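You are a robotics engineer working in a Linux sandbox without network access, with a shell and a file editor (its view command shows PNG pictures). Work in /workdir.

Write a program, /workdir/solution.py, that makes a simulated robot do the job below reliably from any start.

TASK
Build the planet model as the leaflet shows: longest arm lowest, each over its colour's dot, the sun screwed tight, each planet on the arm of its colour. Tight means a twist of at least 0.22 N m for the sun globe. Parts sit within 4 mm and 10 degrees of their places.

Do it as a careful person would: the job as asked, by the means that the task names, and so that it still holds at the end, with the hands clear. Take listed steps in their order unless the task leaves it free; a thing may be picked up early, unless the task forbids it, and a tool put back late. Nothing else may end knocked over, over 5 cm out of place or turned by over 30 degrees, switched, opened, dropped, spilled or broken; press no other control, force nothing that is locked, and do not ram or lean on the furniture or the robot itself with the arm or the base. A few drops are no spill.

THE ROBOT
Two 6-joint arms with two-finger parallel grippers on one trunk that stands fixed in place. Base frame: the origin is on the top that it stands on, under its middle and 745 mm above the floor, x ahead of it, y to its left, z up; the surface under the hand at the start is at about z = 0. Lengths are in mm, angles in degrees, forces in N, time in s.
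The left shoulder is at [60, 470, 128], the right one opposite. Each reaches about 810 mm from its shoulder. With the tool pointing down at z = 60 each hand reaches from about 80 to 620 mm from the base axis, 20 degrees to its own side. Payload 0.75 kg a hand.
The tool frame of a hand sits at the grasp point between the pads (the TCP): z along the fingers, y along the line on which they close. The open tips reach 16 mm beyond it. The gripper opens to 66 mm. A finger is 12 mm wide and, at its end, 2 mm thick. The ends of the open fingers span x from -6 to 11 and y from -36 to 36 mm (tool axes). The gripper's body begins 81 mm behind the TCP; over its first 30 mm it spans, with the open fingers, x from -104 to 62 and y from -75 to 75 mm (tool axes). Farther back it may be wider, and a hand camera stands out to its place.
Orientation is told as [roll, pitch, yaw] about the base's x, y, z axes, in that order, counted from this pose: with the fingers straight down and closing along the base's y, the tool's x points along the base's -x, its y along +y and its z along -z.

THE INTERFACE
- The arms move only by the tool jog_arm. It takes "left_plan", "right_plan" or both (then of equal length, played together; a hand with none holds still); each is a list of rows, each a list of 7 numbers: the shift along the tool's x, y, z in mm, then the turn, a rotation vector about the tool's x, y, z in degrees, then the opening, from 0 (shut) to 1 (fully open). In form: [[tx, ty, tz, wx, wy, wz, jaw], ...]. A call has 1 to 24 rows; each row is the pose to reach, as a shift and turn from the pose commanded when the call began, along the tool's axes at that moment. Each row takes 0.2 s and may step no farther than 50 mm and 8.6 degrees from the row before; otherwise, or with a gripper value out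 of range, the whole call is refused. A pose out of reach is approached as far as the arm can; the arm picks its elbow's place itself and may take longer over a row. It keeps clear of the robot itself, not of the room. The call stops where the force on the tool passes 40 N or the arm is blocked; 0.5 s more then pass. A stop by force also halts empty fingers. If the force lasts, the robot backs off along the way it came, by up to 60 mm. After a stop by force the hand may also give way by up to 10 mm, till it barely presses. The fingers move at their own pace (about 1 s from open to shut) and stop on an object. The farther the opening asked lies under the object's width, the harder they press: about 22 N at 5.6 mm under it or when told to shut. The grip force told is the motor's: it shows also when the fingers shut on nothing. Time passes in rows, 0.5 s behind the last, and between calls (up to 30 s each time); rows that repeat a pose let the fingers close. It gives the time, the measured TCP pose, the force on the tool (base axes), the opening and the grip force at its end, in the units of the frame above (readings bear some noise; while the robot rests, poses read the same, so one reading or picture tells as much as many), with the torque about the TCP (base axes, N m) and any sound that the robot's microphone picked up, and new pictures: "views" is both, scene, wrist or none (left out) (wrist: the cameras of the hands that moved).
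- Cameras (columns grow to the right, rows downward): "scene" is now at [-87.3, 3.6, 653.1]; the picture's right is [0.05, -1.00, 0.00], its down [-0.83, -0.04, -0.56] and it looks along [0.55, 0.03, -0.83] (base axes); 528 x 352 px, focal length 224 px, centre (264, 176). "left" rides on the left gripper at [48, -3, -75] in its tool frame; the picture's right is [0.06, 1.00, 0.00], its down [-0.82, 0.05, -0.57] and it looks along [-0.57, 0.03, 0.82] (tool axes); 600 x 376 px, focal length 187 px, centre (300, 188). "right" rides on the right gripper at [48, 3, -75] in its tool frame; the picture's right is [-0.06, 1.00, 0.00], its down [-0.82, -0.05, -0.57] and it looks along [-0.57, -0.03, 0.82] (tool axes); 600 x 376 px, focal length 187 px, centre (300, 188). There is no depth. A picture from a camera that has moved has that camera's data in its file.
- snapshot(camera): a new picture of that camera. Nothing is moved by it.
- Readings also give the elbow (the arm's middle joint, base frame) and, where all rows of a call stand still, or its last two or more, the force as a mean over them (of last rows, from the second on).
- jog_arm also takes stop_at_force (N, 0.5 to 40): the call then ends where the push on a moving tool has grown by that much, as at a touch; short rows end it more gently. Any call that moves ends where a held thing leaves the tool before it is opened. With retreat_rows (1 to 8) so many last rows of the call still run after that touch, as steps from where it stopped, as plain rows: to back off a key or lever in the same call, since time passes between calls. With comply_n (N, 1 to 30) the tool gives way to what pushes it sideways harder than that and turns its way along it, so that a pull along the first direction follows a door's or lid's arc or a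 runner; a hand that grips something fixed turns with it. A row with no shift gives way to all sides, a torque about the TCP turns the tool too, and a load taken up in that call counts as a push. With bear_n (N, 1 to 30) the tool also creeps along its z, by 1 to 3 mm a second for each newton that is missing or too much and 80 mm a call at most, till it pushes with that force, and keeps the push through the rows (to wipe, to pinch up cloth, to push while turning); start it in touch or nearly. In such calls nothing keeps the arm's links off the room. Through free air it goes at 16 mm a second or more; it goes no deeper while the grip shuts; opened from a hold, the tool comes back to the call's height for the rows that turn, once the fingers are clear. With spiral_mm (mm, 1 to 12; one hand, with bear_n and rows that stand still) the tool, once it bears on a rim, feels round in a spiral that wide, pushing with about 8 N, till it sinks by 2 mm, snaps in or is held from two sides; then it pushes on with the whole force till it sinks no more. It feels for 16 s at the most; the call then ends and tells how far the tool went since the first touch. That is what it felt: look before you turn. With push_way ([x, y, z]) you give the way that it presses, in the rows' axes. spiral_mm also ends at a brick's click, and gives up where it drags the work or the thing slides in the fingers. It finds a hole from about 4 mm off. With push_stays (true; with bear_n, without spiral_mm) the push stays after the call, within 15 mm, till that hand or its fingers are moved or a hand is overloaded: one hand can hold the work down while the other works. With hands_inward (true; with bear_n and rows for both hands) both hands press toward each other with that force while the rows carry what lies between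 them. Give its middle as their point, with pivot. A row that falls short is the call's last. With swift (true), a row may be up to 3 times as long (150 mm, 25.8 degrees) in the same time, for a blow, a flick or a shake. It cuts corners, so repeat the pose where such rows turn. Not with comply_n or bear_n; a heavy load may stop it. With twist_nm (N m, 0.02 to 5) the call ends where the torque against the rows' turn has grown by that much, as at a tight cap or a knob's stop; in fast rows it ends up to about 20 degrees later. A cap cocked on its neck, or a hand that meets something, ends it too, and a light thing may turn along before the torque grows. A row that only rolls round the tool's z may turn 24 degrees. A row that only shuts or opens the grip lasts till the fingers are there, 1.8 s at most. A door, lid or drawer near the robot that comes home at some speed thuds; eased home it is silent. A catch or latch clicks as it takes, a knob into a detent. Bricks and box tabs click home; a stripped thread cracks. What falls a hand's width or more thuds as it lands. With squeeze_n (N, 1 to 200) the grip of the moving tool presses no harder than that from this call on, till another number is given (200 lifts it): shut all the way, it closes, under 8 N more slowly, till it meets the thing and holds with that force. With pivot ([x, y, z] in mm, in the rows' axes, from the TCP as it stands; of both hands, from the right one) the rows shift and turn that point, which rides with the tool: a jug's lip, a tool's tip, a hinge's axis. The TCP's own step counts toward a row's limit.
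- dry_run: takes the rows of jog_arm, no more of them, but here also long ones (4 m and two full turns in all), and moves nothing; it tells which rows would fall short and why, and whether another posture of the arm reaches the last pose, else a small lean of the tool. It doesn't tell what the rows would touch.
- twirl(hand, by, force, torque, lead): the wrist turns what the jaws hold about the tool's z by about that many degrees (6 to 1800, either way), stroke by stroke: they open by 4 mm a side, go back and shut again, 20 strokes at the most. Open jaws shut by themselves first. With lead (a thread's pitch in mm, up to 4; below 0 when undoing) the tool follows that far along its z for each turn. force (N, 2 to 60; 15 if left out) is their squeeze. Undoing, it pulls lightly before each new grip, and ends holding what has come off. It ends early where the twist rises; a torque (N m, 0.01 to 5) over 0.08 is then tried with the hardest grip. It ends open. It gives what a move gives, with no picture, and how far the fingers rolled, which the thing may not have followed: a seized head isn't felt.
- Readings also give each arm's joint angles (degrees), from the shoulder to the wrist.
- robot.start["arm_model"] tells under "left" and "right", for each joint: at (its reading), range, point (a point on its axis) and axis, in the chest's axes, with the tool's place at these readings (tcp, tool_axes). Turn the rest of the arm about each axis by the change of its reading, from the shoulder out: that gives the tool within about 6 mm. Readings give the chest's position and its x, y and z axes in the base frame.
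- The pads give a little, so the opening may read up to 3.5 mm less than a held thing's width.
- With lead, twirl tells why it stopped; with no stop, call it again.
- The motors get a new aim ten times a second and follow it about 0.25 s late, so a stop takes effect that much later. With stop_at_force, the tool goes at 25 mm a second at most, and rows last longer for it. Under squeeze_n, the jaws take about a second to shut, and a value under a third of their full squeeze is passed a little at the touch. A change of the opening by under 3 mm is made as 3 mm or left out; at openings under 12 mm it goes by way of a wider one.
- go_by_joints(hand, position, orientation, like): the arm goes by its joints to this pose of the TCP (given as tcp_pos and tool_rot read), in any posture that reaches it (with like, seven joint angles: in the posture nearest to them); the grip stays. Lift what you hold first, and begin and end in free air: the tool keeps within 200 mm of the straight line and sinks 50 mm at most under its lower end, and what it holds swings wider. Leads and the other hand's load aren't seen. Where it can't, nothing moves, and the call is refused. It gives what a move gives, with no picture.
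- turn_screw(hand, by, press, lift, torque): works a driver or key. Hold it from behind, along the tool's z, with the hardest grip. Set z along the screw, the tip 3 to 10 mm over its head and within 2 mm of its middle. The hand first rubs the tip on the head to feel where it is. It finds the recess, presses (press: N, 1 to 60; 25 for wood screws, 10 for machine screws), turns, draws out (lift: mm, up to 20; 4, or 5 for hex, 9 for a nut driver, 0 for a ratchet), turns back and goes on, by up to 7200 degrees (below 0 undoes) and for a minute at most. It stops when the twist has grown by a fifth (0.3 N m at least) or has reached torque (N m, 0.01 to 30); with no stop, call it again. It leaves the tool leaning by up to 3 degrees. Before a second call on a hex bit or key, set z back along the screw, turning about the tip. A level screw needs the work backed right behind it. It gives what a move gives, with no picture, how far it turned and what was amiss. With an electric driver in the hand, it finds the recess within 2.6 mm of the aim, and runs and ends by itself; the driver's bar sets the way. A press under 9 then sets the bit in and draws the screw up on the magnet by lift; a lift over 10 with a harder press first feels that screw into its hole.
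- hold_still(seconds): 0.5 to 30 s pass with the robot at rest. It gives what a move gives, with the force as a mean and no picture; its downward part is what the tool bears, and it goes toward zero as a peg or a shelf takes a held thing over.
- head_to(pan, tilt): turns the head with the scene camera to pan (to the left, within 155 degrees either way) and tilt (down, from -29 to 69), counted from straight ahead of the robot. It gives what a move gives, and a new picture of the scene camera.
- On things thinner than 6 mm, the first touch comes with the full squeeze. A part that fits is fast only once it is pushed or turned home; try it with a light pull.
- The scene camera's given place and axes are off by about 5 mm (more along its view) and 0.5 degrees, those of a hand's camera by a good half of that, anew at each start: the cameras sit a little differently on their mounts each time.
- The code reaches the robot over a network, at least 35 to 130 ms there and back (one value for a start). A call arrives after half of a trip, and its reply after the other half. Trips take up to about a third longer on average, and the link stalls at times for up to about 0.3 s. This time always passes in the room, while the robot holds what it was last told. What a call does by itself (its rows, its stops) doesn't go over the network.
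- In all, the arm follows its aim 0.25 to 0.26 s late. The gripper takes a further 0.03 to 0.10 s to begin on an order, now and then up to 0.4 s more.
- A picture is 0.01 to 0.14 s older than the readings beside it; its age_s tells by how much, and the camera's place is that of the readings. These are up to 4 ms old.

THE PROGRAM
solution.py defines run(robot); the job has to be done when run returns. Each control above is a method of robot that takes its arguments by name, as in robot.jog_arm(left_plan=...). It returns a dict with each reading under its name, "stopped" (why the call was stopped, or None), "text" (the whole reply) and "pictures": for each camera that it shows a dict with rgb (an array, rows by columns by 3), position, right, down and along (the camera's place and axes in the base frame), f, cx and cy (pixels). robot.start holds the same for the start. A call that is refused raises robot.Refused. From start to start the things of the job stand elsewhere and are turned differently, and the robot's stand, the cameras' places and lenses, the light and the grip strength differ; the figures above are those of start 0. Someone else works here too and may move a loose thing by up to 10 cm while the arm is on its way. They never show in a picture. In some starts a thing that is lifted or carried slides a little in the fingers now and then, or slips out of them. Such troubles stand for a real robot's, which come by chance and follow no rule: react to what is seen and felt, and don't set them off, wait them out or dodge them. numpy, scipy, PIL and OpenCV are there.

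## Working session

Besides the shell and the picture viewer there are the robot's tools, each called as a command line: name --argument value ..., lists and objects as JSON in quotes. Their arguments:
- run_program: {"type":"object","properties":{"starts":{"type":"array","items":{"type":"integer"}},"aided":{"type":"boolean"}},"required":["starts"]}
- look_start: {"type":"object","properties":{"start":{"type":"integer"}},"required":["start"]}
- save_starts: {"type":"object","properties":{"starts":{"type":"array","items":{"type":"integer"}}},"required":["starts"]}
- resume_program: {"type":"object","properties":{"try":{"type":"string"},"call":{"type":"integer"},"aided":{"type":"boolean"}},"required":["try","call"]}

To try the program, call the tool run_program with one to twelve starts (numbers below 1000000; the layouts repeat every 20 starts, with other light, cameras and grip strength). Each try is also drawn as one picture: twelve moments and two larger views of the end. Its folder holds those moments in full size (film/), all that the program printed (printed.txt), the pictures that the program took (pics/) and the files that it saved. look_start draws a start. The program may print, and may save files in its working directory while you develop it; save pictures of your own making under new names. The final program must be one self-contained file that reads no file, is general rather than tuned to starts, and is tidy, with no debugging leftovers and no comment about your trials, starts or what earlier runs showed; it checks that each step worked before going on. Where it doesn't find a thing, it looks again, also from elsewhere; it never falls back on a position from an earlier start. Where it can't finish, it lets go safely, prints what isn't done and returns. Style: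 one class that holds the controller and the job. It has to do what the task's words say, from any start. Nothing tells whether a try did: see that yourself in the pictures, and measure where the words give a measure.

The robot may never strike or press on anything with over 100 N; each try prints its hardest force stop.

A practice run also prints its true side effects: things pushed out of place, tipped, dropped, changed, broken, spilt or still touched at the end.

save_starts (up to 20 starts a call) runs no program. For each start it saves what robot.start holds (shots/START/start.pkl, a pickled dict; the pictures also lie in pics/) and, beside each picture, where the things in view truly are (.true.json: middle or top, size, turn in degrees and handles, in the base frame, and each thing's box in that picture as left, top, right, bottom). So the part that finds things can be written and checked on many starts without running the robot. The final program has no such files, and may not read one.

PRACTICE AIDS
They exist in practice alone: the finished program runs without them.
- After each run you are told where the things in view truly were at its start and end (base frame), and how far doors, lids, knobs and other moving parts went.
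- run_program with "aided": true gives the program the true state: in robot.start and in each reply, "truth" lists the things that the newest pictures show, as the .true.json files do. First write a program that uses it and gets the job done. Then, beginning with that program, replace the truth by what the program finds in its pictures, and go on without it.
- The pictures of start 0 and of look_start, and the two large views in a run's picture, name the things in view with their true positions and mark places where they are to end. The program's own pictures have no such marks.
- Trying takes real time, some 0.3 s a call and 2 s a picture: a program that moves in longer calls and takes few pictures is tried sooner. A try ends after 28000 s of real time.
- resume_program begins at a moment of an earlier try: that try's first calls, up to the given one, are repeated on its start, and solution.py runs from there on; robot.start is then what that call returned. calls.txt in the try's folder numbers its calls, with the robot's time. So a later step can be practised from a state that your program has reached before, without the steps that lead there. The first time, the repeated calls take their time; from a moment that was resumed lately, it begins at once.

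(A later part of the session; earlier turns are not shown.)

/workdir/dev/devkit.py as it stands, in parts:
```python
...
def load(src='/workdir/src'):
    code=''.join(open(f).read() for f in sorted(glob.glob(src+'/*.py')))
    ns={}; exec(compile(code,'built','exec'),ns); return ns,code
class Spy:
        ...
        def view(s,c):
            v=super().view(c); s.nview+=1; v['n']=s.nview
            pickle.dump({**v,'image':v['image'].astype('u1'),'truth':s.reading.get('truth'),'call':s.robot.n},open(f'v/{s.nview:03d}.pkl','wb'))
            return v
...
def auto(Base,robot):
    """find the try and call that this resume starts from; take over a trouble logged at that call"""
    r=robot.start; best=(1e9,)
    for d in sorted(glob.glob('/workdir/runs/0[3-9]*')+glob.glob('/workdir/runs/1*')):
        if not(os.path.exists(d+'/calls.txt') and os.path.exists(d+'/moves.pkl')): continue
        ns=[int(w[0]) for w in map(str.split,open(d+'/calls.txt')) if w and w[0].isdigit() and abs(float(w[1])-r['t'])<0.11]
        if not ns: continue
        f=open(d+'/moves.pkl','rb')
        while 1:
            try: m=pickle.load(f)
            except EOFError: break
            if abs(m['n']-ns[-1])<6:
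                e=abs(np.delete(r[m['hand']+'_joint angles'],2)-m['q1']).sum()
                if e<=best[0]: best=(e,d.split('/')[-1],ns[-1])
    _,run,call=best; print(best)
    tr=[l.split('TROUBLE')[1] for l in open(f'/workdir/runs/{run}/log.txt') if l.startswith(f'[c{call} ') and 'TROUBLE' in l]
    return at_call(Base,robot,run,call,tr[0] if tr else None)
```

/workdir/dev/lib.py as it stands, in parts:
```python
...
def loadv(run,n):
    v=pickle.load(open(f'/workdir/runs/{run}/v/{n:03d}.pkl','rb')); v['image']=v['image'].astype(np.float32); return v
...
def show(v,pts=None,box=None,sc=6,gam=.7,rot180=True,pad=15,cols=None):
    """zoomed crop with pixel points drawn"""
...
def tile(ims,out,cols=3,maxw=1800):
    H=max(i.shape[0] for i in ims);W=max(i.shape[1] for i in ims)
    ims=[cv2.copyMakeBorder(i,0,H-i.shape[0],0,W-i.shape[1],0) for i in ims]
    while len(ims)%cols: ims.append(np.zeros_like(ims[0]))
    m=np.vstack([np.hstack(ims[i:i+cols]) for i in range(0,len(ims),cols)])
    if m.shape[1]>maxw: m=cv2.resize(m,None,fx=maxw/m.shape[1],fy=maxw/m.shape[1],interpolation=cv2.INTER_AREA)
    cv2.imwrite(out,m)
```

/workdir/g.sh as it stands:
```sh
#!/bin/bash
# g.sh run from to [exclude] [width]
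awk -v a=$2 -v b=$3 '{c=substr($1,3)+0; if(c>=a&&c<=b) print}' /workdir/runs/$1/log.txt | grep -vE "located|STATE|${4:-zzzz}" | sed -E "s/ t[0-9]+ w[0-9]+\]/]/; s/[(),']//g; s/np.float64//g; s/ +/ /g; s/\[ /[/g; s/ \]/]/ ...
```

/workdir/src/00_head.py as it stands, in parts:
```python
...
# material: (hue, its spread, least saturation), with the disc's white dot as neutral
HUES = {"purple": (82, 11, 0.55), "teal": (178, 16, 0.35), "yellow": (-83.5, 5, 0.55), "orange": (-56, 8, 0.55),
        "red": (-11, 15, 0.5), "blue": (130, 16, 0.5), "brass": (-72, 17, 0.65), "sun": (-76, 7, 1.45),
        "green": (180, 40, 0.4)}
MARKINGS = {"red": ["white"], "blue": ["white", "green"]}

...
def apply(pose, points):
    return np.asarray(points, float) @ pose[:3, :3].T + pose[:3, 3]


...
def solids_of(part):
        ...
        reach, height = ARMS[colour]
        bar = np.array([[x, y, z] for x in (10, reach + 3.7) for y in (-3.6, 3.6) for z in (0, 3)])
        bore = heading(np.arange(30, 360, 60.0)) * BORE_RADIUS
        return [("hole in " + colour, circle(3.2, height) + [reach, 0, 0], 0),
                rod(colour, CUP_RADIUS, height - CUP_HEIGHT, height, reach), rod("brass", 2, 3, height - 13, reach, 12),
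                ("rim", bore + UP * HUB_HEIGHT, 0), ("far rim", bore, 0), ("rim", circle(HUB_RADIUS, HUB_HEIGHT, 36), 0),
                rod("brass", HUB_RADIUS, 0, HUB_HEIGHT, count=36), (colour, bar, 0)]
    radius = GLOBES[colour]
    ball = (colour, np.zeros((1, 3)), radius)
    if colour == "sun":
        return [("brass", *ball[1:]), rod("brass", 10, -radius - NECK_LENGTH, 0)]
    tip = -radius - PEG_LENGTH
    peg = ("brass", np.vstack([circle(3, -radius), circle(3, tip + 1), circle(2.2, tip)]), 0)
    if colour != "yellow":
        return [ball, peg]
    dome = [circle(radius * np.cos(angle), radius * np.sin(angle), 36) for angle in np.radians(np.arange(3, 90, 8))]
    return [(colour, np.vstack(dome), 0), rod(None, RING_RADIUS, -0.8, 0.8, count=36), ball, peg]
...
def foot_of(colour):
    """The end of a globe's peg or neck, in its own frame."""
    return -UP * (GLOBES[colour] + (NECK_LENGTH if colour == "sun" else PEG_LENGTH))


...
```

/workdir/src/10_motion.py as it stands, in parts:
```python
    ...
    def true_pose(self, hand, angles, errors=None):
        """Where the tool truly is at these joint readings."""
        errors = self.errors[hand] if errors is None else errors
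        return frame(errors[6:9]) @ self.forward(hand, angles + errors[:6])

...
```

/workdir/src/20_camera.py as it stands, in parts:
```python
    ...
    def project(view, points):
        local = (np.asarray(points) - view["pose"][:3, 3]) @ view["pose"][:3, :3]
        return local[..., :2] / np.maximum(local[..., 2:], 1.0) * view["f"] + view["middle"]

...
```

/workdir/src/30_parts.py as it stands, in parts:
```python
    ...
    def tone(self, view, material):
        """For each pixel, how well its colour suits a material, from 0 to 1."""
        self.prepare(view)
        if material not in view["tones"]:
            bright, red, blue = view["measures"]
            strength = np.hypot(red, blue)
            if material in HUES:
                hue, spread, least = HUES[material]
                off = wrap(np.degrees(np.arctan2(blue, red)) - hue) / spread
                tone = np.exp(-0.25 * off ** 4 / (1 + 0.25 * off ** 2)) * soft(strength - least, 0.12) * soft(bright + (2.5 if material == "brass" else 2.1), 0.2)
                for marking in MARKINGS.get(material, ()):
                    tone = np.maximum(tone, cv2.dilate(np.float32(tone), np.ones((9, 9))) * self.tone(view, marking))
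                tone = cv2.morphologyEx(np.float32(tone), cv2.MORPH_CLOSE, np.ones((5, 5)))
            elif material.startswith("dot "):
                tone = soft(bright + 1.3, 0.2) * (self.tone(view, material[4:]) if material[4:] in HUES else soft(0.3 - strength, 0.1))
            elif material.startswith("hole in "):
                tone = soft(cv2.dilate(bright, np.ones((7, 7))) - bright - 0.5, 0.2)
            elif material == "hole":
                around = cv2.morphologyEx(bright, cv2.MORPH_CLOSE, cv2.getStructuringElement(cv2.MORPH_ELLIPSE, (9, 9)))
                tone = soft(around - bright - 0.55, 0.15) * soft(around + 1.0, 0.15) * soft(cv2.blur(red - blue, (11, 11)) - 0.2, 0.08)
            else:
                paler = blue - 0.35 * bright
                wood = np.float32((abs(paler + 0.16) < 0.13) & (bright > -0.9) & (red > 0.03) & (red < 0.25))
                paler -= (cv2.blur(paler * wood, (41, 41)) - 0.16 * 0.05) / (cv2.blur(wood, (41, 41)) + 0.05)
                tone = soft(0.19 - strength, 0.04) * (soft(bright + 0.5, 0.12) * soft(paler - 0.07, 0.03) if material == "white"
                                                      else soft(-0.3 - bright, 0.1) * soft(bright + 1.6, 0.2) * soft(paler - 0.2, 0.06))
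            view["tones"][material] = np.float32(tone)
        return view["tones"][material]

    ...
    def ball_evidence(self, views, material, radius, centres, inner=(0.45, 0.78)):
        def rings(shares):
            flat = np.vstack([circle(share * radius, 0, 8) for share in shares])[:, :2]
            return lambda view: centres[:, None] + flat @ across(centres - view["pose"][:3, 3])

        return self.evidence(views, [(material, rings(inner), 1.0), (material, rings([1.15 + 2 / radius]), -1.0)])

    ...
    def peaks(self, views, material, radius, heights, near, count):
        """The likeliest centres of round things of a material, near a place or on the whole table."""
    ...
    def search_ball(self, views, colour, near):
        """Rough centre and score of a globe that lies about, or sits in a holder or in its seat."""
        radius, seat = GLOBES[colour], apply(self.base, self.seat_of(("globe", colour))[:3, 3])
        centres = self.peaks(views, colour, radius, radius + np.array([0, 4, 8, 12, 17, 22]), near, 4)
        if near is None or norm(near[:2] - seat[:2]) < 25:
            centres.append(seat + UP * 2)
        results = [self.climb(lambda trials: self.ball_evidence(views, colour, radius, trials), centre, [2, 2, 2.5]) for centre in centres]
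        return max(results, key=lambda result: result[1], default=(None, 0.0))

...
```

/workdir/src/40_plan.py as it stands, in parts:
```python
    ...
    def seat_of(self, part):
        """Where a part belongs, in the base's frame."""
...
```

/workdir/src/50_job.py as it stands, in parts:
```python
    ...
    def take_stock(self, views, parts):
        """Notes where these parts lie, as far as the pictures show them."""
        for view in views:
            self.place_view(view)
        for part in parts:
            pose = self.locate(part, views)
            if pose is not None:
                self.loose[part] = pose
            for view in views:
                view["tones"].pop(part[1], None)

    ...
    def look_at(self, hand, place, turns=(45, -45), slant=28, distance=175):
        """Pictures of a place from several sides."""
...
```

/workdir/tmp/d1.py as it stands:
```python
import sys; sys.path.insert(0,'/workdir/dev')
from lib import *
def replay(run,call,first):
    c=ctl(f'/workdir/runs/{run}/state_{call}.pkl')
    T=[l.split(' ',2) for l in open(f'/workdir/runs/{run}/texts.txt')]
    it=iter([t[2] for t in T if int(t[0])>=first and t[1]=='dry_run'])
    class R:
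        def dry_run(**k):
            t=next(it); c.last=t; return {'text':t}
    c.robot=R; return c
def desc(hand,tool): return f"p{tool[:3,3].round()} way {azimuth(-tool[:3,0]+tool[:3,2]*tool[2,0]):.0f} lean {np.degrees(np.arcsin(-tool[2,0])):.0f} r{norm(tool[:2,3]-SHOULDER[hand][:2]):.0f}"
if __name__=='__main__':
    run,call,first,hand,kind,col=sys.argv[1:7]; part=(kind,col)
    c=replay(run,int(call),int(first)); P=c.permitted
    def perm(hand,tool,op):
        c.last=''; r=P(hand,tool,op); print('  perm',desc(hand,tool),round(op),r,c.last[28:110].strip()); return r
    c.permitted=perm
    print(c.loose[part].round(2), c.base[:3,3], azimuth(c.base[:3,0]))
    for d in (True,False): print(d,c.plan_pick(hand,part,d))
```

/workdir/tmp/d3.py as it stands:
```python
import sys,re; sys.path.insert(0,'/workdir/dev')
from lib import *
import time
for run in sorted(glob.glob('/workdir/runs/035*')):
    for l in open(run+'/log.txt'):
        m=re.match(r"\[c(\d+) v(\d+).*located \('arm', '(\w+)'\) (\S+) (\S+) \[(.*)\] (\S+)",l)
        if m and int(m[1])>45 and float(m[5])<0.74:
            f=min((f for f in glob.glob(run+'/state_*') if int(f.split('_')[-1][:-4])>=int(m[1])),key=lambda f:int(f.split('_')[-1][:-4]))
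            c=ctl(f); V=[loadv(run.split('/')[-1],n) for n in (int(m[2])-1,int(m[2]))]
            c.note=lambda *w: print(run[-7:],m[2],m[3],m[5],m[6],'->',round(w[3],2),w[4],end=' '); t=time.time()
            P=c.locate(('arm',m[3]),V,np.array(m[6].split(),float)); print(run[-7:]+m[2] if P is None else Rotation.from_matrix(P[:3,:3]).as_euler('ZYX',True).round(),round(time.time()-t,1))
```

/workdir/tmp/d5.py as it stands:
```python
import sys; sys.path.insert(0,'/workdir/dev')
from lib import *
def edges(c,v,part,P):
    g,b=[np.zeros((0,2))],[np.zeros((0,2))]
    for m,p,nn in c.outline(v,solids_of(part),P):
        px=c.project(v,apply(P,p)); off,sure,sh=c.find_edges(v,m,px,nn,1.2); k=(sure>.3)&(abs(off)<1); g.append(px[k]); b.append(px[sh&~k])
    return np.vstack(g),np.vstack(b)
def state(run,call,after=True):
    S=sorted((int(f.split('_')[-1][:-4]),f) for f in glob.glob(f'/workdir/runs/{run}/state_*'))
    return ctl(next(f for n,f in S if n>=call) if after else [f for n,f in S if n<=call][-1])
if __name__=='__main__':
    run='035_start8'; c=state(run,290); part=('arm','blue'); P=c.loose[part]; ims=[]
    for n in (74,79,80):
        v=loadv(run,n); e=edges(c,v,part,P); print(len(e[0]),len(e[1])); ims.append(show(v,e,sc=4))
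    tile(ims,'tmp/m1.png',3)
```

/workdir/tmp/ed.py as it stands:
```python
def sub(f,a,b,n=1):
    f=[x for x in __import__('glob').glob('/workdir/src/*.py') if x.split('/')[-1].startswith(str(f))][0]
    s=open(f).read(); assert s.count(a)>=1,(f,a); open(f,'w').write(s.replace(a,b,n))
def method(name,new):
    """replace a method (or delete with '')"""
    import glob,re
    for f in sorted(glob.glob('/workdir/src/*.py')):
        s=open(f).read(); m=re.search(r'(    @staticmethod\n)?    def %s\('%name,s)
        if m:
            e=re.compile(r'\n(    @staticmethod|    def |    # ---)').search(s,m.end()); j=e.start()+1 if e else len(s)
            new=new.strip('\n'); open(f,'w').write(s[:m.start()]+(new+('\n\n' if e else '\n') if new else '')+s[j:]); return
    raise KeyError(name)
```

View /workdir/tmp/m1.png

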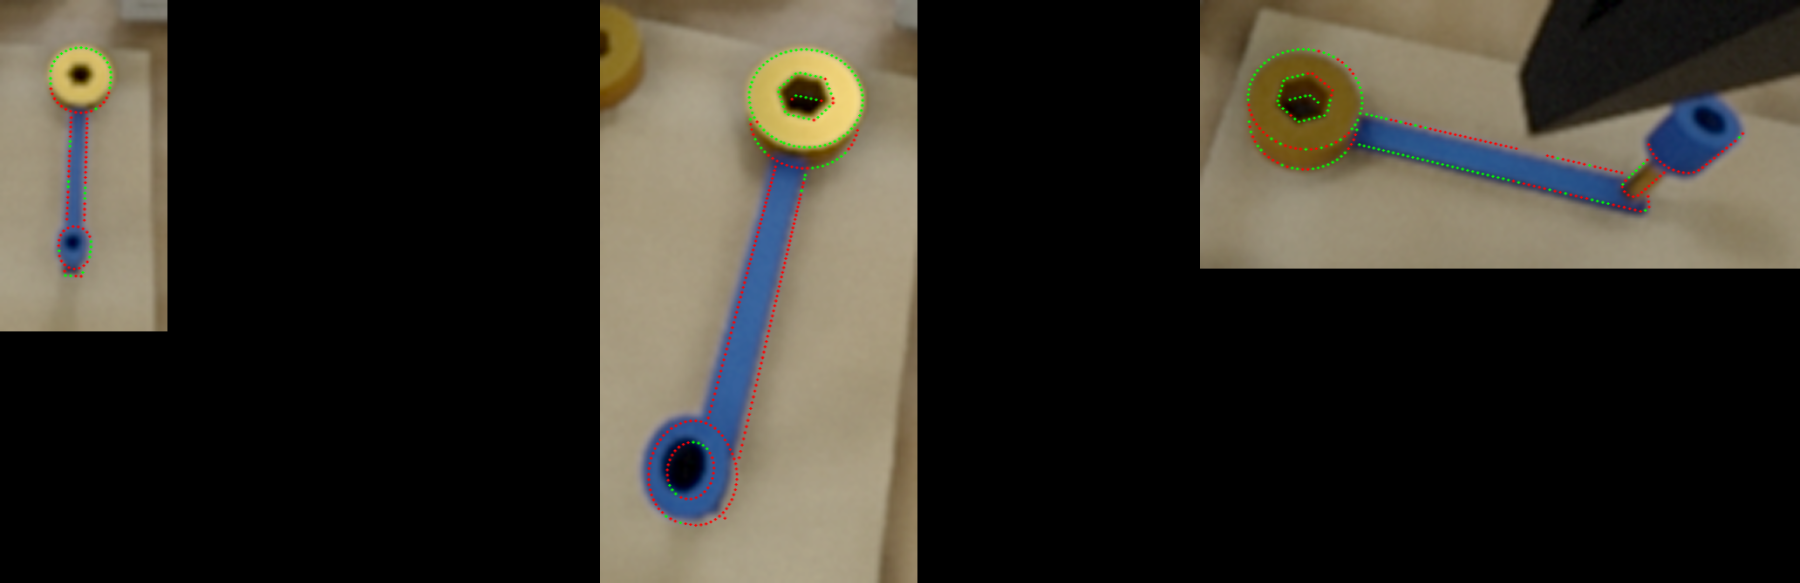

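```bash
cd /workdir && cat > tmp/d6.py <<'E'
import sys,re,glob,collections,numpy as np
D=collections.defaultdict(lambda:[[],[],[]])
for run in sorted(glob.glob('/workdir/runs/'+sys.argv[1])):
    first=None
    for l in open(run+'/log.txt'):
        m=re.match(r"\[c(\d+) v(\d+).*located \('(\w+)', '(\w+)'\) (\S+) (\S+)",l)
        if m:
            first=first or m[1]; D[m[3],m[4]][int(m[1]!=first)].append(float(m[6]))
        m=re.match(r".* pick \('(\w+)', '(\w+)'\) .*\] (\S+) (\S+)$",l)
        if m: D[m[1],m[2]][2].append(float(m[3]))
for k,v in D.items(): print(*k,*[f"| {min(x):.2f} {np.median(x):.2f} n{len(x)}" for x in v])
E
python tmp/d6.py '035*'
```

```text
arm purple | 0.75 0.83 n10 | 0.77 0.86 n11 | 0.87 0.91 n11
arm teal | 0.72 0.81 n10 | 0.78 0.86 n22 | 0.88 0.91 n11
arm yellow | 0.82 0.85 n10 | 0.77 0.88 n10 | 0.85 0.90 n10
arm orange | 0.83 0.90 n10 | 0.51 0.91 n11 | 0.84 0.87 n11
arm red | 0.70 0.77 n10 | 0.78 0.89 n9 | 0.85 0.89 n9
arm blue | 0.26 0.53 n10 | 0.37 0.65 n14 | 0.50 0.74 n13
arm white | 0.49 0.72 n10 | 0.68 0.80 n9 | 0.86 0.90 n8
arm grey | 0.58 0.69 n10 | 0.74 0.85 n9 | 0.86 0.87 n8
globe sun | 0.75 0.84 n10 | 0.63 0.93 n12 | 0.61 0.77 n10
globe grey | 0.66 0.85 n10 | 0.68 0.86 n10 | 0.59 0.81 n9
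globe white | 0.73 0.90 n10 | 0.83 0.89 n9 | 0.49 0.65 n8
globe blue | 0.59 0.75 n10 | 0.77 0.80 n10 | 0.64 0.80 n9
globe red | 0.48 0.75 n10 | 0.65 0.73 n28 | 0.64 0.80 n10
globe orange | 0.69 0.76 n10 | 0.70 0.76 n14 | 0.64 0.73 n11
globe yellow | 0.68 0.93 n10 | 0.72 0.84 n11 | 0.71 0.76 n8
globe teal | 0.74 0.92 n10 | 0.80 0.91 n14 | 0.79 0.89 n10
globe purple | 0.67 0.93 n10 | 0.87 0.93 n12 | 0.76 0.90 n8
```

```bash
cd /workdir && python - <<'E'
import sys; sys.path.insert(0,'/workdir/tmp')
from ed import *
sub('00','''"orange": (-56, 8, 0.55),
        "red": (-11, 15, 0.5), "blue": (130, 16, 0.5), "brass": (-72, 17, 0.65), "sun": (-76, 7, 1.45),''','''"orange": (-57, 8, 0.55),
        "red": (-11, 15, 0.5), "blue": (135, 16, 0.5), "brass": (-72, 17, 0.65), "sun": (-77.5, 7, 1.45),''')
sub('00','''MARKINGS = {"red": ["white"], "blue": ["white", "green"]}''','''# the globes that aren't of one colour, and their colours
SKINS = {"red": "mars", "blue": "earth"}
MARKINGS = {"mars": ["red", "white"], "earth": ["blue", "white", "green"]}''')
sub('00','''ball = (colour, np.zeros((1, 3)), radius)''','''ball = (SKINS.get(colour, colour), np.zeros((1, 3)), radius)''')
sub(30,'''                for marking in MARKINGS.get(material, ()):
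                    tone = np.maximum(tone, cv2.dilate(np.float32(tone), np.ones((9, 9))) * self.tone(view, marking))
                tone = cv2.morphologyEx(np.float32(tone), cv2.MORPH_CLOSE, np.ones((5, 5)))
''','''                tone = cv2.morphologyEx(np.float32(tone), cv2.MORPH_CLOSE, np.ones((5, 5)))
            elif material in MARKINGS:
                tone, *markings = (self.tone(view, colour) for colour in MARKINGS[material])
                for marking in markings:
                    tone = np.maximum(tone, cv2.dilate(tone, np.ones((9, 9))) * marking)
                tone = cv2.morphologyEx(tone, cv2.MORPH_CLOSE, np.ones((5, 5)))
''')
sub(30,'''        radius, seat = GLOBES[colour], apply(self.base, self.seat_of(("globe", colour))[:3, 3])
        centres = self.peaks(views, colour, radius,''','''        radius, skin = GLOBES[colour], SKINS.get(colour, colour)
        seat = apply(self.base, self.seat_of(("globe", colour))[:3, 3])
        centres = self.peaks(views, skin, radius,''')
sub(30,'self.ball_evidence(views, colour, radius, trials)','self.ball_evidence(views, skin, radius, trials)')
sub(50,'''                view["tones"].pop(part[1], None)''','''                view["tones"] = {material: tone for material, tone in view["tones"].items() if material == "brass"}''')
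E
python tmp/d3.py; ./g.sh 035_start10 895 916; sed -n '905,917p' runs/035_start10/texts.txt | cut -c1-300
```

```text
_start1 82 blue 0.62 452.29 232.24   7.52 -> 0.87 [452.21 232.29   7.7 ] [178.  -0.   0.] 0.3
start10 82 blue 0.68 457.15 221.06   7.46 -> 0.86 [457.05 221.1    7.61] [-180.   -0.    1.] 0.3
start16 77 blue 0.54 397.14 251.22   2.03 -> 0.88 [396.33 253.18   4.56] [177.   3. -22.] 0.3
start16 80 blue 0.59 406.04 250.33   2.37 -> 0.86 [405.44 252.01   4.39] [178.   2. -21.] 0.3
start16 83 blue 0.57 406.33 250.44   0.89 -> 0.81 [405.59 252.48   3.88] [-177.    3.  -21.] 0.3
_start7 83 blue 0.56 466.25 181.25   7.27 -> 0.81 [466.17 181.63   7.79] [178.  -0.   1.] 0.2
_start878 0.1
_start8 78 white 0.68 483.81 362.5    6.72 -> 0.4 [506.99 359.89   4.17] [179.  15.  -1.] 0.3
_start8 80 blue 0.49 484.44 188.65   6.01 -> 0.82 [484.46 188.94   6.56] [-180.   -0.    1.] 0.2
_start9 63 orange 0.51 296.76 281.54   7.26 -> 0.95 [297.44 283.11   8.08] [-153.    0.    1.] 0.2
[c897 v167] foot False 0.68
[c897 v167] held globe blue [2.01 -0.11 9.89] [-0.41 -0.01 -0.91] 179.41 0.72 20.6 0
[c900 v168] base 0.84 [272.06 -13.88 -0.69] 150.42 0.08
[c900 v168] foot False 0.63
[c900 v168] held globe blue [2.1 -0.11 9.94] [-0.4 -0.02 -0.92] 178.7 0.66 20.6 0
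[c900 v168] socket 0.72 [0.37 0.58 0.03]
[c903 v169] foot False 0.63
[c903 v169] held globe blue [2.11 -0.08 9.95] [-0.41 -0.01 -0.91] 177.94 0.63 20.6 0
[c903 v169] socket 0.68 [0.12 -0.36 0.03]
[c908 v170] socket 0.52 [0.07 -0.07 0.03]
[c908 v170] try 0.0 0.27 -0.51 0.85 -10.39 -10.44
[c908 v170] rest 1.62 [-7.9 -11.3 -2.6]
[c911 v171] mounted globe blue [-0.54 -0.41 0.76] 0.78
[c916 v171] TROUBLE the right hand was stopped: out of reach
905 jog_arm right joints allow a turn about the tool's z of: [220.0, -120.0]
906 jog_arm right joints allow a turn about the tool's z of: [220.0, -120.0]
907 jog_arm right joints allow a turn about the tool's z of: [220.0, -120.0]
908 snapshot taken
909 jog_arm right joints allow a turn about the tool's z of: [220.0, -120.0]
910 jog_arm right joints allow a turn about the tool's z of: [220.0, -120.0]
911 snapshot taken
912 jog_arm right joints allow a turn about the tool's z of: [220.0, -120.0]
913 dry_run every row is in reach
914 jog_arm right joints allow a turn about the tool's z of: [230.0, -110.0]
915 jog_arm right hand out of reach, approached as far as the arm can: row 12 (row 12: the arm would meet the robot's body; short by 5.0 mm and 0.0 degrees) / right joints allow a turn about the tool's z of: [70.0, 0.0]
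916 go_by_joints 
917 jog_arm right joints allow a turn about the tool's z of: [230.0, -110.0]
```

```bash
cd /workdir && cat tmp/m2.py; cat > tmp/d7.py <<'E'
import sys; sys.path.insert(0,'/workdir/tmp')
from d1 import *
from d5 import state
def moves(run):
    f=open(f'/workdir/runs/{run}/moves.pkl','rb')
    while 1:
        try: yield pickle.load(f)
        except EOFError: break
if __name__=='__main__':
  run=sys.argv[1]; c=state(run,int(sys.argv[2]))
  for m in moves(run):
    if int(sys.argv[2])<=m['n']<=int(sys.argv[3]):
        print(m['n'],m['by'],m['up'])
        for q in m['cmds']: print('  ',q.round(),desc(m['hand'],c.true_pose(m['hand'],q)))
E
python - <<'E'
import sys; sys.path.insert(0,'/workdir/tmp')
from d7 import *
c=state('035_start10',911)
class R:
    def dry_run(**k): return {'text':'ok'}
c.robot=R
def follow(hand,path,look=False,**o):
    for q in path: print('  ',q.round(),desc(hand,c.true_pose(hand,q)))
    raise SystemExit
c.follow=follow
p=c.loose['globe','red'][:3,3]; print(p)
c.look_at('right',p)
E
```

```text
import sys; sys.path.insert(0,'/workdir/dev')
from lib import *
def moves(run):
    f=open(f'/workdir/runs/{run}/moves.pkl','rb'); M=[]
    while 1:
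        try: M.append(pickle.load(f))
        except EOFError: return M
if __name__=='__main__':
  run=sys.argv[1]; c=ctl(sorted(glob.glob(f'/workdir/runs/{run}/state_*.pkl'))[0]); first=1
  for m in moves(run):
    if int(sys.argv[2])<=m['n']<=int(sys.argv[3]):
        h=m['hand']; P=c.forward(h,m['q0']); Q=c.forward(h,m['q1'])
        if first: print(m['q0'].round(0),Q[:3,3].round(0)); first=0
        f=lambda v:' '.join(f'{x:.2f}' for x in v).replace('-0.00','0').replace('0.00','0')
        print(m['n'],m['by'][:4],'dc',f(m['cmds'][-1]-m['c0']),'| dq',f(m['q1']-m['q0']),'| lead',f(m['cmds'][-1]-m['q1']),'| dx',f(Q[:3,3]-P[:3,3]))
[ 163.01 -371.01   19.59]
   [ 53.  25.  68.  14.  70. -50.] p[349. -16. 174.] way 97 lean 21 r538
   [ 51.  21.  73.  14.  70. -51.] p[352. -42. 176.] way 96 lean 19 r518
   [ 49.  17.  79.  13.  69. -52.] p[352. -69. 176.] way 96 lean 18 r496
   [ 48.  14.  84.  12.  68. -53.] p[350. -96. 175.] way 95 lean 17 r473
   [ 46.  10.  90.  11.  67. -54.] p[ 347. -123.  173.] way 94 lean 15 r450
   [ 45.   6.  95.  10.  67. -54.] p[ 342. -151.  170.] way 94 lean 14 r426
   [ 43.   2. 101.   9.  66. -55.] p[ 334. -178.  166.] way 93 lean 13 r401
   [ 41.  -2. 106.   8.  65. -56.] p[ 325. -205.  161.] way 92 lean 12 r375
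   [ 40.  -6. 112.   7.  64. -57.] p[ 315. -231.  154.] way 92 lean 10 r349
   [ 38. -10. 118.   6.  64. -58.] p[ 302. -257.  146.] way 91 lean 9 r323
   [ 36. -14. 123.   6.  63. -59.] p[ 289. -282.  137.] way 90 lean 8 r296
   [ 35. -18. 129.   5.  62. -60.] p[ 273. -306.  126.] way 90 lean 6 r269
   [ 33. -21. 134.   4.  62. -61.] p[ 257. -329.  115.] way 89 lean 5 r242
   [ 31. -25. 140.   3.  61. -62.] p[ 239. -351.  102.] way 89 lean 4 r215
   [ 31. -31. 143.   3.  63. -62.] p[ 220. -364.  106.] way 89 lean 4 r192
   [ 30. -36. 146.   3.  66. -62.] p[ 201. -377.  107.] way 89 lean 4 r169
   [ 30. -42. 149.   3.  68. -63.] p[ 183. -389.  106.] way 89 lean 4 r147
   [ 30. -45. 150.   3.  70. -63.] p[ 172. -396.  104.] way 89 lean 4 r134
   [ 30. -47. 151.   3.  71. -63.] p[ 167. -399.  102.] way 89 lean 4 r128
   [ 30. -47. 152.   3.  71. -63.] p[ 165. -400.  102.] way 89 lean 4 r126
```

```bash
cd /workdir && grep -E "'red'\)|peg red" runs/035_start7/log.txt | grep -v arm | sed -E "s/ t[0-9]+ w[0-9]+\]/]/; s/[(),']//g; s/ +/ /g" | cut -c1-130 | awk 'NR<=4 || NR>34' | head -24; python tmp/d1.py 035_start7 941 791 right globe red | awk '!s[$0]++' | cut -c1-75 | awk 'NR<8 || /True/ || NR%14==0' | head -30
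```

```text
[c38 v29] peg red [ 0.11 -0.17 0.98] 0.87 11.48
[c38 v29] located globe red 0.92 0.71 [ 177.69 -444.16 20.38] 0.0
[c809 v156] peg red [-0.5 -0.77 0.41] 3.65 14.4
[c809 v156] located globe red 0.96 0.73 [ 178.53 -444.1 23.53] 64.42
[c3312 v228] peg red [-0.55 -0.68 0.48] 3.43 14.22
[c3312 v228] located globe red 0.96 0.7 [ 178.82 -444.09 23.45] 57.27
[c3450 v230] peg red [-0.58 -0.59 0.56] 1.84 14.47
[c3450 v230] located globe red 0.96 0.73 [ 178.53 -444.01 23.3 ] 53.19
[c3559 v231] pick globe red [ 178.53 -444.01 23.3 ] [ 180.13 -443.5 23.79] [ 179.36 -443.77 21.59] 0.65 53.19
[c3567 v231] gripped globe red 16.3 17.8 26.6
[c3570 v232] held globe red [ 1.04 0. 10.85] [ 0.91 -0.4 -0.06] -118.97 0.77 16.3 1
[c3572 v233] held globe red [ 1.04 0. 10.85] [ 0.91 -0.4 -0.06] -118.97 0.71 16.3 2
[c3574 v233] put down globe red [ 133.97 -238.82 18.71] 68.03
[c3580 v235] peg red [ 0.51 -0.85 0.11] 6.65 -0.04
[c3580 v235] located globe red 0.97 0.82 [ 121.67 -267.02 8.62] 74.64
[c3584 v236] pick globe red [ 121.67 -267.02 8.62] [ 121.99 -267.09 8.98] [ 121.87 -267. 8.64] 0.77 74.64
[c3590 v236] gripped globe red 16.3 17.8 27.1
[c3593 v237] held globe red [ 1.8 -0.12 10.76] [-0.66 0.01 -0.75] 113.85 0.44 16.3 0
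[c3598 v238] held globe red [ 1.78 -0.13 10.75] [-0.66 0.01 -0.75] 113.66 0.62 16.3 0
[c3601 v239] held globe red [ 1.82 -0.31 10.77] [-0.66 -0.01 -0.75] 113.76 0.62 16.3 0
[c3608 v241] mounted globe red [ 0.56 -0.18 0.04] 0.66
[[   0.86   -0.28   -0.43  178.53]
 [  -0.21    0.57   -0.79 -444.1 ]
 [   0.46    0.77    0.43   23.53]
 [   0.      0.      0.      1.  ]] [256.59 -19.78  -0.72] 143.251564708848
True None
  perm p[ 179. -442.   35.] way 62 lean -0 r123 34 True 
  perm p[ 132. -221.   26.] way -20 lean -0 r259 18 True 
```

```bash
cd /workdir && python tmp/d1.py 035_start7 941 810 right globe red | awk '!s[$0]++' | cut -c1-140 | awk '/True/ || NR%9==0' | head -30; python - <<'E'
import sys; sys.path.insert(0,'/workdir/tmp')
from d7 import *
for n in (155,156): v=loadv('035_start7',n); print(v['pose'][:3,3],desc('right',v['tool']))
E
```

```text
True None
  perm p[ 181. -440.   34.] way 62 lean -12 r124 34 False row 9, 10 (row 9: the arm would meet the robot's body; short by 62.0 mm and 1.0 d
  perm p[ 179. -442.   35.] way 62 lean -0 r123 28 False row 9, 10 (row 9: the arm would meet the robot's body; short by 60.0 mm and 1.0 d
  perm p[ 182. -438.   32.] way 62 lean -30 r126 28 False row 9, 10 (row 9: the arm would meet the robot's body; short by 66.0 mm and 1.0 d
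  perm p[ 180. -443.   35.] way 47 lean -0 r123 34 False row 9, 10 (row 9: the arm would meet the robot's body; short by 63.0 mm and 1.0 d
  perm p[ 179. -441.   34.] way 77 lean -6 r123 34 False row 9, 10 (row 9: the arm would meet the robot's body; short by 60.0 mm and 1.0 d
  perm p[ 183. -439.   32.] way 47 lean -30 r127 34 False row 9, 10 (row 9: the arm would meet the robot's body; short by 67.0 mm and 1.0 d
  perm p[ 180. -437.   32.] way 77 lean -30 r125 34 False row 9, 10 (row 9: the arm would meet the robot's body; short by 66.0 mm and 1.0 d
  perm p[ 181. -440.   34.] way -118 lean 36 r125 28 False row 9, 10 (row 9: the arm would meet the robot's body; short by 69.0 mm and 1.0 d
  perm p[ 183. -440.   33.] way 47 lean -24 r127 28 False row 9, 10 (row 9: the arm would meet the robot's body; short by 65.0 mm and 1.0 d
  perm p[ 180. -443.   35.] way 32 lean -0 r123 34 False row 9, 10 (row 9: the arm would meet the robot's body; short by 63.0 mm and 1.0 d
  perm p[ 180. -437.   32.] way 77 lean -30 r125 28 False row 9, 10 (row 9: the arm would meet the robot's body; short by 66.0 mm and 1.0 d
  perm p[ 180. -436.   31.] way 77 lean -36 r125 28 False row 9, 10 (row 9: the arm would meet the robot's body; short by 67.0 mm and 1.0 d
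  perm p[ 178. -440.   34.] way 92 lean -12 r122 34 False row 9, 10 (row 9: the arm would meet the robot's body; short by 62.0 mm and 1.0 d
  perm p[ 178. -438.   33.] way 92 lean -24 r123 34 False row 9, 10 (row 9: the arm would meet the robot's body; short by 65.0 mm and 1.0 d
  perm p[ 180. -443.   35.] way 32 lean -0 r123 28 False row 9, 10 (row 9: the arm would meet the robot's body; short by 63.0 mm and 1.0 d
[ 149.56 -488.85  187.34] p[ 172. -457.  108.] way 57 lean -6 r113
[ 132.08 -415.72  185.79] p[ 164. -438.  106.] way -33 lean -6 r109
```

```bash
cd /workdir && ./g.sh 035_start9 495 600 "foot|at grip" 120 | head -70
```

```text
[c504 v118] socket 0.55 [-0.1 -0.04 -0.02]
[c504 v118] try 0.0 0.17 0.03 -0.68 0.94 1.13
[c507 v119] held globe sun [4.57 -0.08 13.68] [-0.43 0.02 -0.9] 178.08 0.8 44.1 1
[c507 v119] socket 0.53 [0.1 -0.08 0.01]
[c512 v120] socket 0.53 [-0.06 0.08 -0.01]
[c512 v120] try 1.2 0.11 -0.35 -0.32 0.48 -0.53
[c515 v121] held globe sun [4.57 -0.09 13.68] [-0.44 0.02 -0.9] 177.43 0.8 44.1 0
[c515 v121] socket 0.51 [-0.14 0.24 -0.01]
[c523 v122] socket 0.52 [0.24 -0.37 0.03]
[c523 v122] try 1.3 0.24 0.05 0.65 1.04 0.16
[c526 v123] held globe sun [4.57 -0.09 13.68] [-0.44 0.02 -0.9] 177.43 0.82 44.1 1
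[c526 v123] socket 0.53 [0.06 0.09 0.01]
[c538 v124] socket 0.58 [-0.05 -0.13 -0.01]
[c538 v124] try 1.3 0.27 0.05 -0.71 0.87 0.25
[c541 v125] held globe sun [4.57 -0.09 13.68] [-0.44 0.02 -0.9] 177.43 0.79 44.1 2
[c541 v125] TROUBLE the sun has moved in the fingers
[c544 v126] held globe sun [4.55 -0.08 13.67] [-0.44 0.01 -0.9] 175.34 0.81 44.1 0
[c546 v127] base 0.78 [258.01 -18.57 0.03] 142.04 0.05
[c546 v127] held globe sun [4.56 -0.05 13.67] [-0.44 0.01 -0.9] 174.4 0.79 44.1 0
[c546 v127] socket 0.65 [0.56 -0.03 0.]
[c549 v128] held globe sun [4.56 -0.05 13.68] [-0.44 0.02 -0.9] 174.63 0.79 44.1 0
[c549 v128] socket 0.52 [0.02 -0.28 -0.01]
[c560 v129] socket 0.46 [-0.16 -0.14 -0.03]
[c560 v129] try 0.0 0.33 0.32 -0.04 1.19 1.48
[c563 v130] held globe sun [4.56 -0.05 13.68] [-0.44 0.02 -0.9] 174.02 0.79 44.1 0
[c563 v130] socket 0.54 [0.23 0.24 0.05]
[c567 v131] socket 0.53 [-0.13 -0.2 -0.03]
[c567 v131] try 1.3 0.25 -0.34 -0.21 1.19 0.28
[c570 v132] held globe sun [4.55 -0.08 13.67] [-0.44 0.02 -0.9] 174.08 0.78 44.1 0
[c570 v132] socket 0.54 [0.1 0.26 0.03]
[c586 v133] socket 0.56 [-0.17 -0.25 -0.04]
[c586 v133] try 1.7 0.49 -0.98 -0.17 0.8 -0.42
[c589 v134] held globe sun [4.56 -0.08 13.68] [-0.44 0.02 -0.9] 174.68 0.8 44.1 0
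[c589 v134] socket 0.54 [0.04 0.24 0.02]
[c599 v135] socket 0.55 [-0.01 -0.29 -0.01]
[c599 v135] try 2.0 0.38 0.61 -0.73 1.24 -0.26
```

```bash
cd /workdir && ./g.sh 035_start9 470 502 "zzz" 130; ./g.sh 035_start9 600 860 "foot|at grip|held|socket|base" 120 | tr '\n' ';' | sed -E 's/\[c[0-9]+ //g; s/try //g'; python - <<'E'
import sys; sys.path.insert(0,'/workdir/tmp')
from d5 import *
run='035_start9'; c=state(run,541); part,g=c.held['right']; ims=[]
for n in (115,117,119,120,123,125):
    v=loadv(run,n); e=edges(c,v,part,v['tool']@g); ims.append(show(v,e,box=[220,90,380,250],sc=3.7))
tile(ims,'tmp/m1.png',3)
E
```

```text
[c470 v111] mounted arm grey [-0.16 -0.17 -0.71] [0.12 0.78 -0.38] 0.68
[c475 v113] peg sun [0. 0. 1.] 0.0 24.52
[c477 v114] pick globe sun [445.4 -444.3 48.52] [445.48 -444.41 48.65] [445.43 -444.38 48.67] 0.8 0.0
[c483 v114] at grip [0.53 0. 0.34]
[c484 v114] gripped globe sun 44.1 48.0 32.9
[c487 v115] foot False 0.62
[c487 v115] held globe sun [4.58 -0.1 13.68] [-0.43 -0. -0.9] 177.72 0.47 44.1 0
[c489 v116] base 0.78 [258.08 -19. 0.12] 141.93 0.04
[c489 v116] foot False 0.57
[c489 v116] held globe sun [4.56 -0.1 13.67] [-0.43 0.01 -0.9] 177.83 0.79 44.1 0
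[c489 v116] socket 0.64 [0.45 0.07 0.01]
[c492 v117] foot True 0.36
[c492 v117] held globe sun [4.57 -0.08 13.68] [-0.43 0.02 -0.9] 178.08 0.8 44.1 0
[c492 v117] socket 0.55 [-0.14 -0.09 -0.03]
v137] 1.8 0.15 1.01 -1.01 1.16 -0.21;v138] TROUBLE the sun has moved in the fingers;v142] 0.0 0.34 1.32 0.25 1.29 1.46;v144] 1.3 0.03 0.71 0.0 1.02 0.26;v145] TROUBLE the sun has moved in the fingers;v149] 0.0 0.12 0.46 0.65 1.6 1.67;v150] TROUBLE the sun has moved in the fingers;v154] 0.0 0.28 1.36 0.87 1.6 1.76;v155] TROUBLE the sun has moved in the fingers;v159] 0.0 0.25 1.31 0.51 1.7 1.67;v160] TROUBLE the sun has moved in the fingers;v164] 0.0 0.25 0.22 0.01 1.19 1.35;v166] 1.4 0.65 0.52 0.17 1.4 0.13;v168] 1.5 0.25 -0.54 0.76 1.42 0.03;v170] 1.7 0.21 -0.95 0.36 0.84 -0.64;v172] 1.9 0.31 -0.14 -0.01 1.49 -0.07;v174] 1.9 0.4 1.68 0.64 1.43 -0.43;v176] 1.9 0.24 -0.58 0.69 1.02 -0.12;v178] 1.8 0.23 -0.48 0.44 1.24 -0.09;v180] 1.8 0.24 -0.35 -1.38 1.13 -0.39;v182] 1.7 0.47 3.19 0.45 1.27 -0.05;v184] 1.7 0.31 -0.38 1.14 1.03 -0.24;v186] 1.6 0.16 -1.81 0.29 -3.66 -4.96;
```

View /workdir/tmp/m1.png

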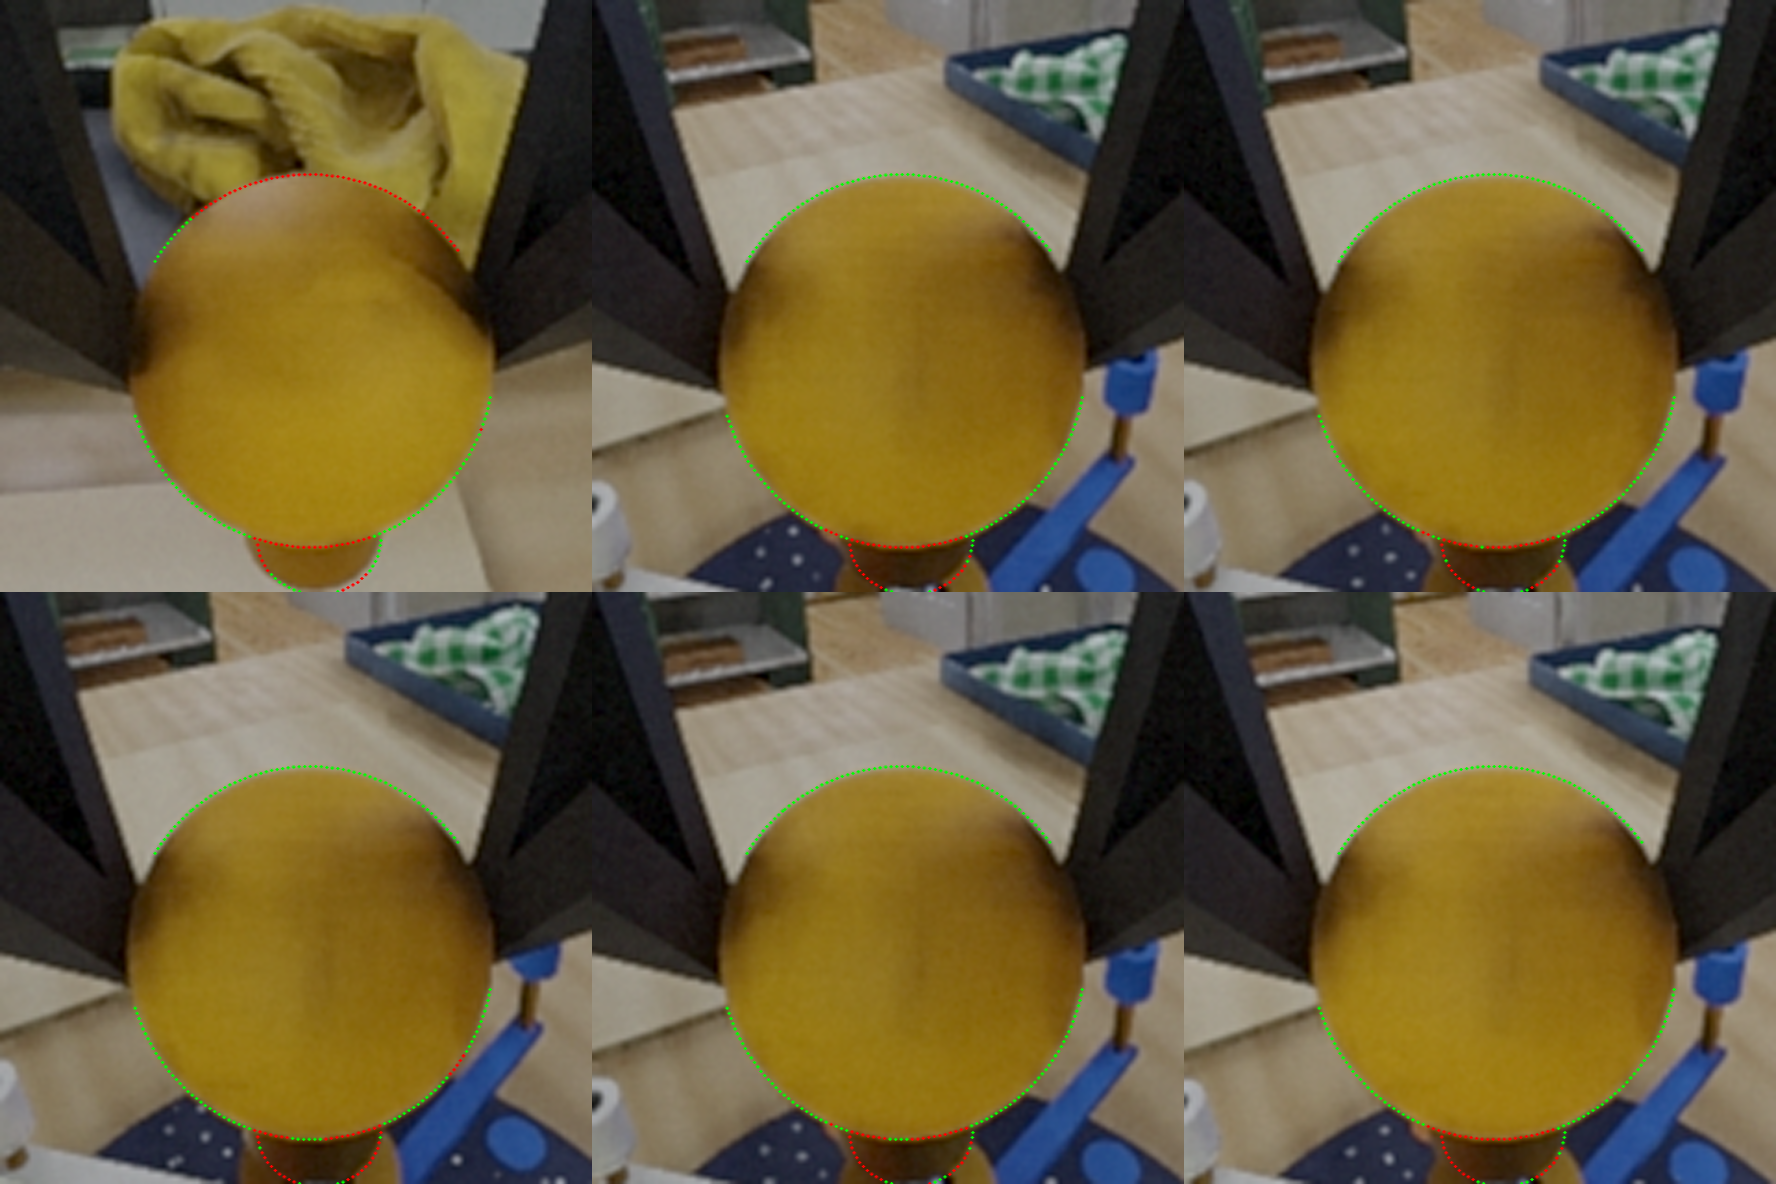

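```bash
cd /workdir && cat > tmp/d8.py <<'E'
import sys,re,glob,collections,numpy as np
D=collections.defaultdict(list)
for run in sorted(sum((glob.glob('/workdir/runs/'+a) for a in sys.argv[2:]),[])):
    cur=None; T=collections.defaultdict(list)
    try: L=open(run+'/log.txt').readlines()
    except: continue
    for l in L:
        m=re.search(r"held \('globe', '(\w+)'\)",l)
        if m: cur=m[1]
        m=re.search(r"\] try (.*)",l)
        if m: T[cur].append(list(map(float,m[1].split())))
    for k,v in T.items(): D[k].append((run.split('/')[-1].replace('_start','/')[1:],np.array(v)))
for k,v in D.items():
    ok=np.array([t[-1] for _,t in v if t[-1,4]<-2.5]); print(k,'tries',[len(t) for _,t in v],'in: ahead %.2f±%.2f side %.2f±%.2f'%(ok[:,2].mean(),ok[:,2].std(),ok[:,3].mean(),ok[:,3].std()))
    if k in sys.argv[1].split(','):
        for r,t in v: print('   ',r,' '.join('(%.1f %.1f %.1f)'%tuple(x[2:5]) for x in t[-5:]))
E
python tmp/d8.py sun '031*' '035*'
```

```text
sun tries [2, 7, 2, 7, 9, 2, 3, 8, 4, 7, 26] in: ahead -2.11±0.63 side 0.76±1.09
    31/1 (1.2 0.3 1.6) (-1.7 0.6 -4.5)
    31/12 (-0.8 -0.1 1.6) (0.0 0.7 1.5) (0.5 -0.4 1.6) (-1.8 1.0 2.0) (-3.0 -0.1 -5.2)
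    31/15 (1.0 0.3 1.0) (-1.0 1.4 -4.5)
    35/1 (-0.8 2.5 1.6) (-0.6 0.8 1.4) (1.5 1.1 1.3) (-0.3 3.6 1.2) (-1.6 2.2 -6.1)
    35/10 (4.9 5.6 1.4) (5.5 7.9 1.2) (3.2 3.8 2.1) (1.2 -0.4 0.8) (-1.9 2.0 -5.4)
    35/18 (0.3 2.4 1.5) (-2.2 2.1 -4.7)
    35/3 (2.5 0.2 1.6) (-0.9 -1.3 1.8) (-1.9 0.8 -4.8)
    35/6 (-1.3 -0.4 1.3) (-1.2 -0.5 1.4) (0.1 1.1 1.6) (-1.6 0.3 1.7) (-2.6 -1.5 -4.7)
    35/7 (0.7 -0.2 1.2) (0.6 -0.1 1.3) (-1.1 -0.0 1.0) (-2.1 -0.3 -4.9)
    35/8 (0.3 0.2 1.8) (-0.0 0.1 1.7) (0.3 0.6 1.8) (0.9 0.9 2.0) (-3.3 1.0 -4.2)
    35/9 (-0.5 0.4 1.2) (-0.3 -1.4 1.1) (3.2 0.5 1.3) (-0.4 1.1 1.0) (-1.8 0.3 -3.7)
grey tries [1, 1, 1, 1, 1, 1, 3, 3, 2, 1, 1] in: ahead 0.01±0.40 side 0.40±0.34
white tries [1, 1, 2, 2, 1, 1, 1, 3, 1, 1, 1] in: ahead -0.18±0.74 side 0.08±0.27
blue tries [2, 3, 1, 4, 1, 1, 1, 2, 1, 1, 2] in: ahead -0.20±0.59 side 0.34±0.37
red tries [2, 1, 1, 1, 3, 2, 3, 2, 1, 1, 1] in: ahead 0.07±0.59 side 0.10±0.30
orange tries [1, 4, 1, 2, 1, 2, 1, 3, 2, 1, 1] in: ahead -1.09±0.85 side 0.10±0.20
yellow tries [1, 1, 2, 2, 1, 2, 3, 3, 5] in: ahead -1.08±1.96 side 0.60±0.45
teal tries [1, 2, 1, 4, 1, 1, 2, 5, 3] in: ahead -0.32±0.83 side -0.03±0.24
purple tries [3, 2, 2, 2, 2, 4, 1, 2, 5] in: ahead 0.69±0.80 side 0.20±0.24
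```

```bash
cd /workdir && python - <<'E'
import json,glob
seen={}
for f in sorted(glob.glob('shots/*/pics/*.true.json'))[:9]:
    d=json.load(open(f)); d=d if isinstance(d,list) else d.get('things',d)
    for t in d:
        if any(k in t['name'] for k in ('sun','base','jupiter','saturn','neptune')): seen.setdefault(t['name'],set()).add(tuple(t['size']))
print(seen)
import sys,re; sys.path.insert(0,'/workdir/tmp')
from d5 import *
ims=[]
for run in sorted(glob.glob('runs/035*')):
    run=run[5:]
    for l in open(f'runs/{run}/log.txt'):
        m=re.match(r"\[c(\d+) v(\d+).*held \('globe', 'sun'",l)
        if m:
            c=state(run,int(m[1])); v=loadv(run,int(m[2]))
            if 'right' not in c.held: break
            part,g=c.held['right']; e=edges(c,v,part,v['tool']@g); p=c.project(v,apply(v['tool']@g,foot_of('sun'))).astype(int)
            if c.unseen==0: ims.append(show(v,e,box=[p[0]-30,p[1]-22,p[0]+30,p[1]+18],sc=7)); break
tile(ims[:8],'tmp/m1.png',4)
E
```

```text
{'planet model base': {(200.0, 200.0, 119.0)}, 'neptune globe': {(27.0, 25.0, 39.0)}, 'saturn globe': {(54.0, 54.0, 45.0)}, 'jupiter globe': {(39.0, 37.0, 51.0)}}
```

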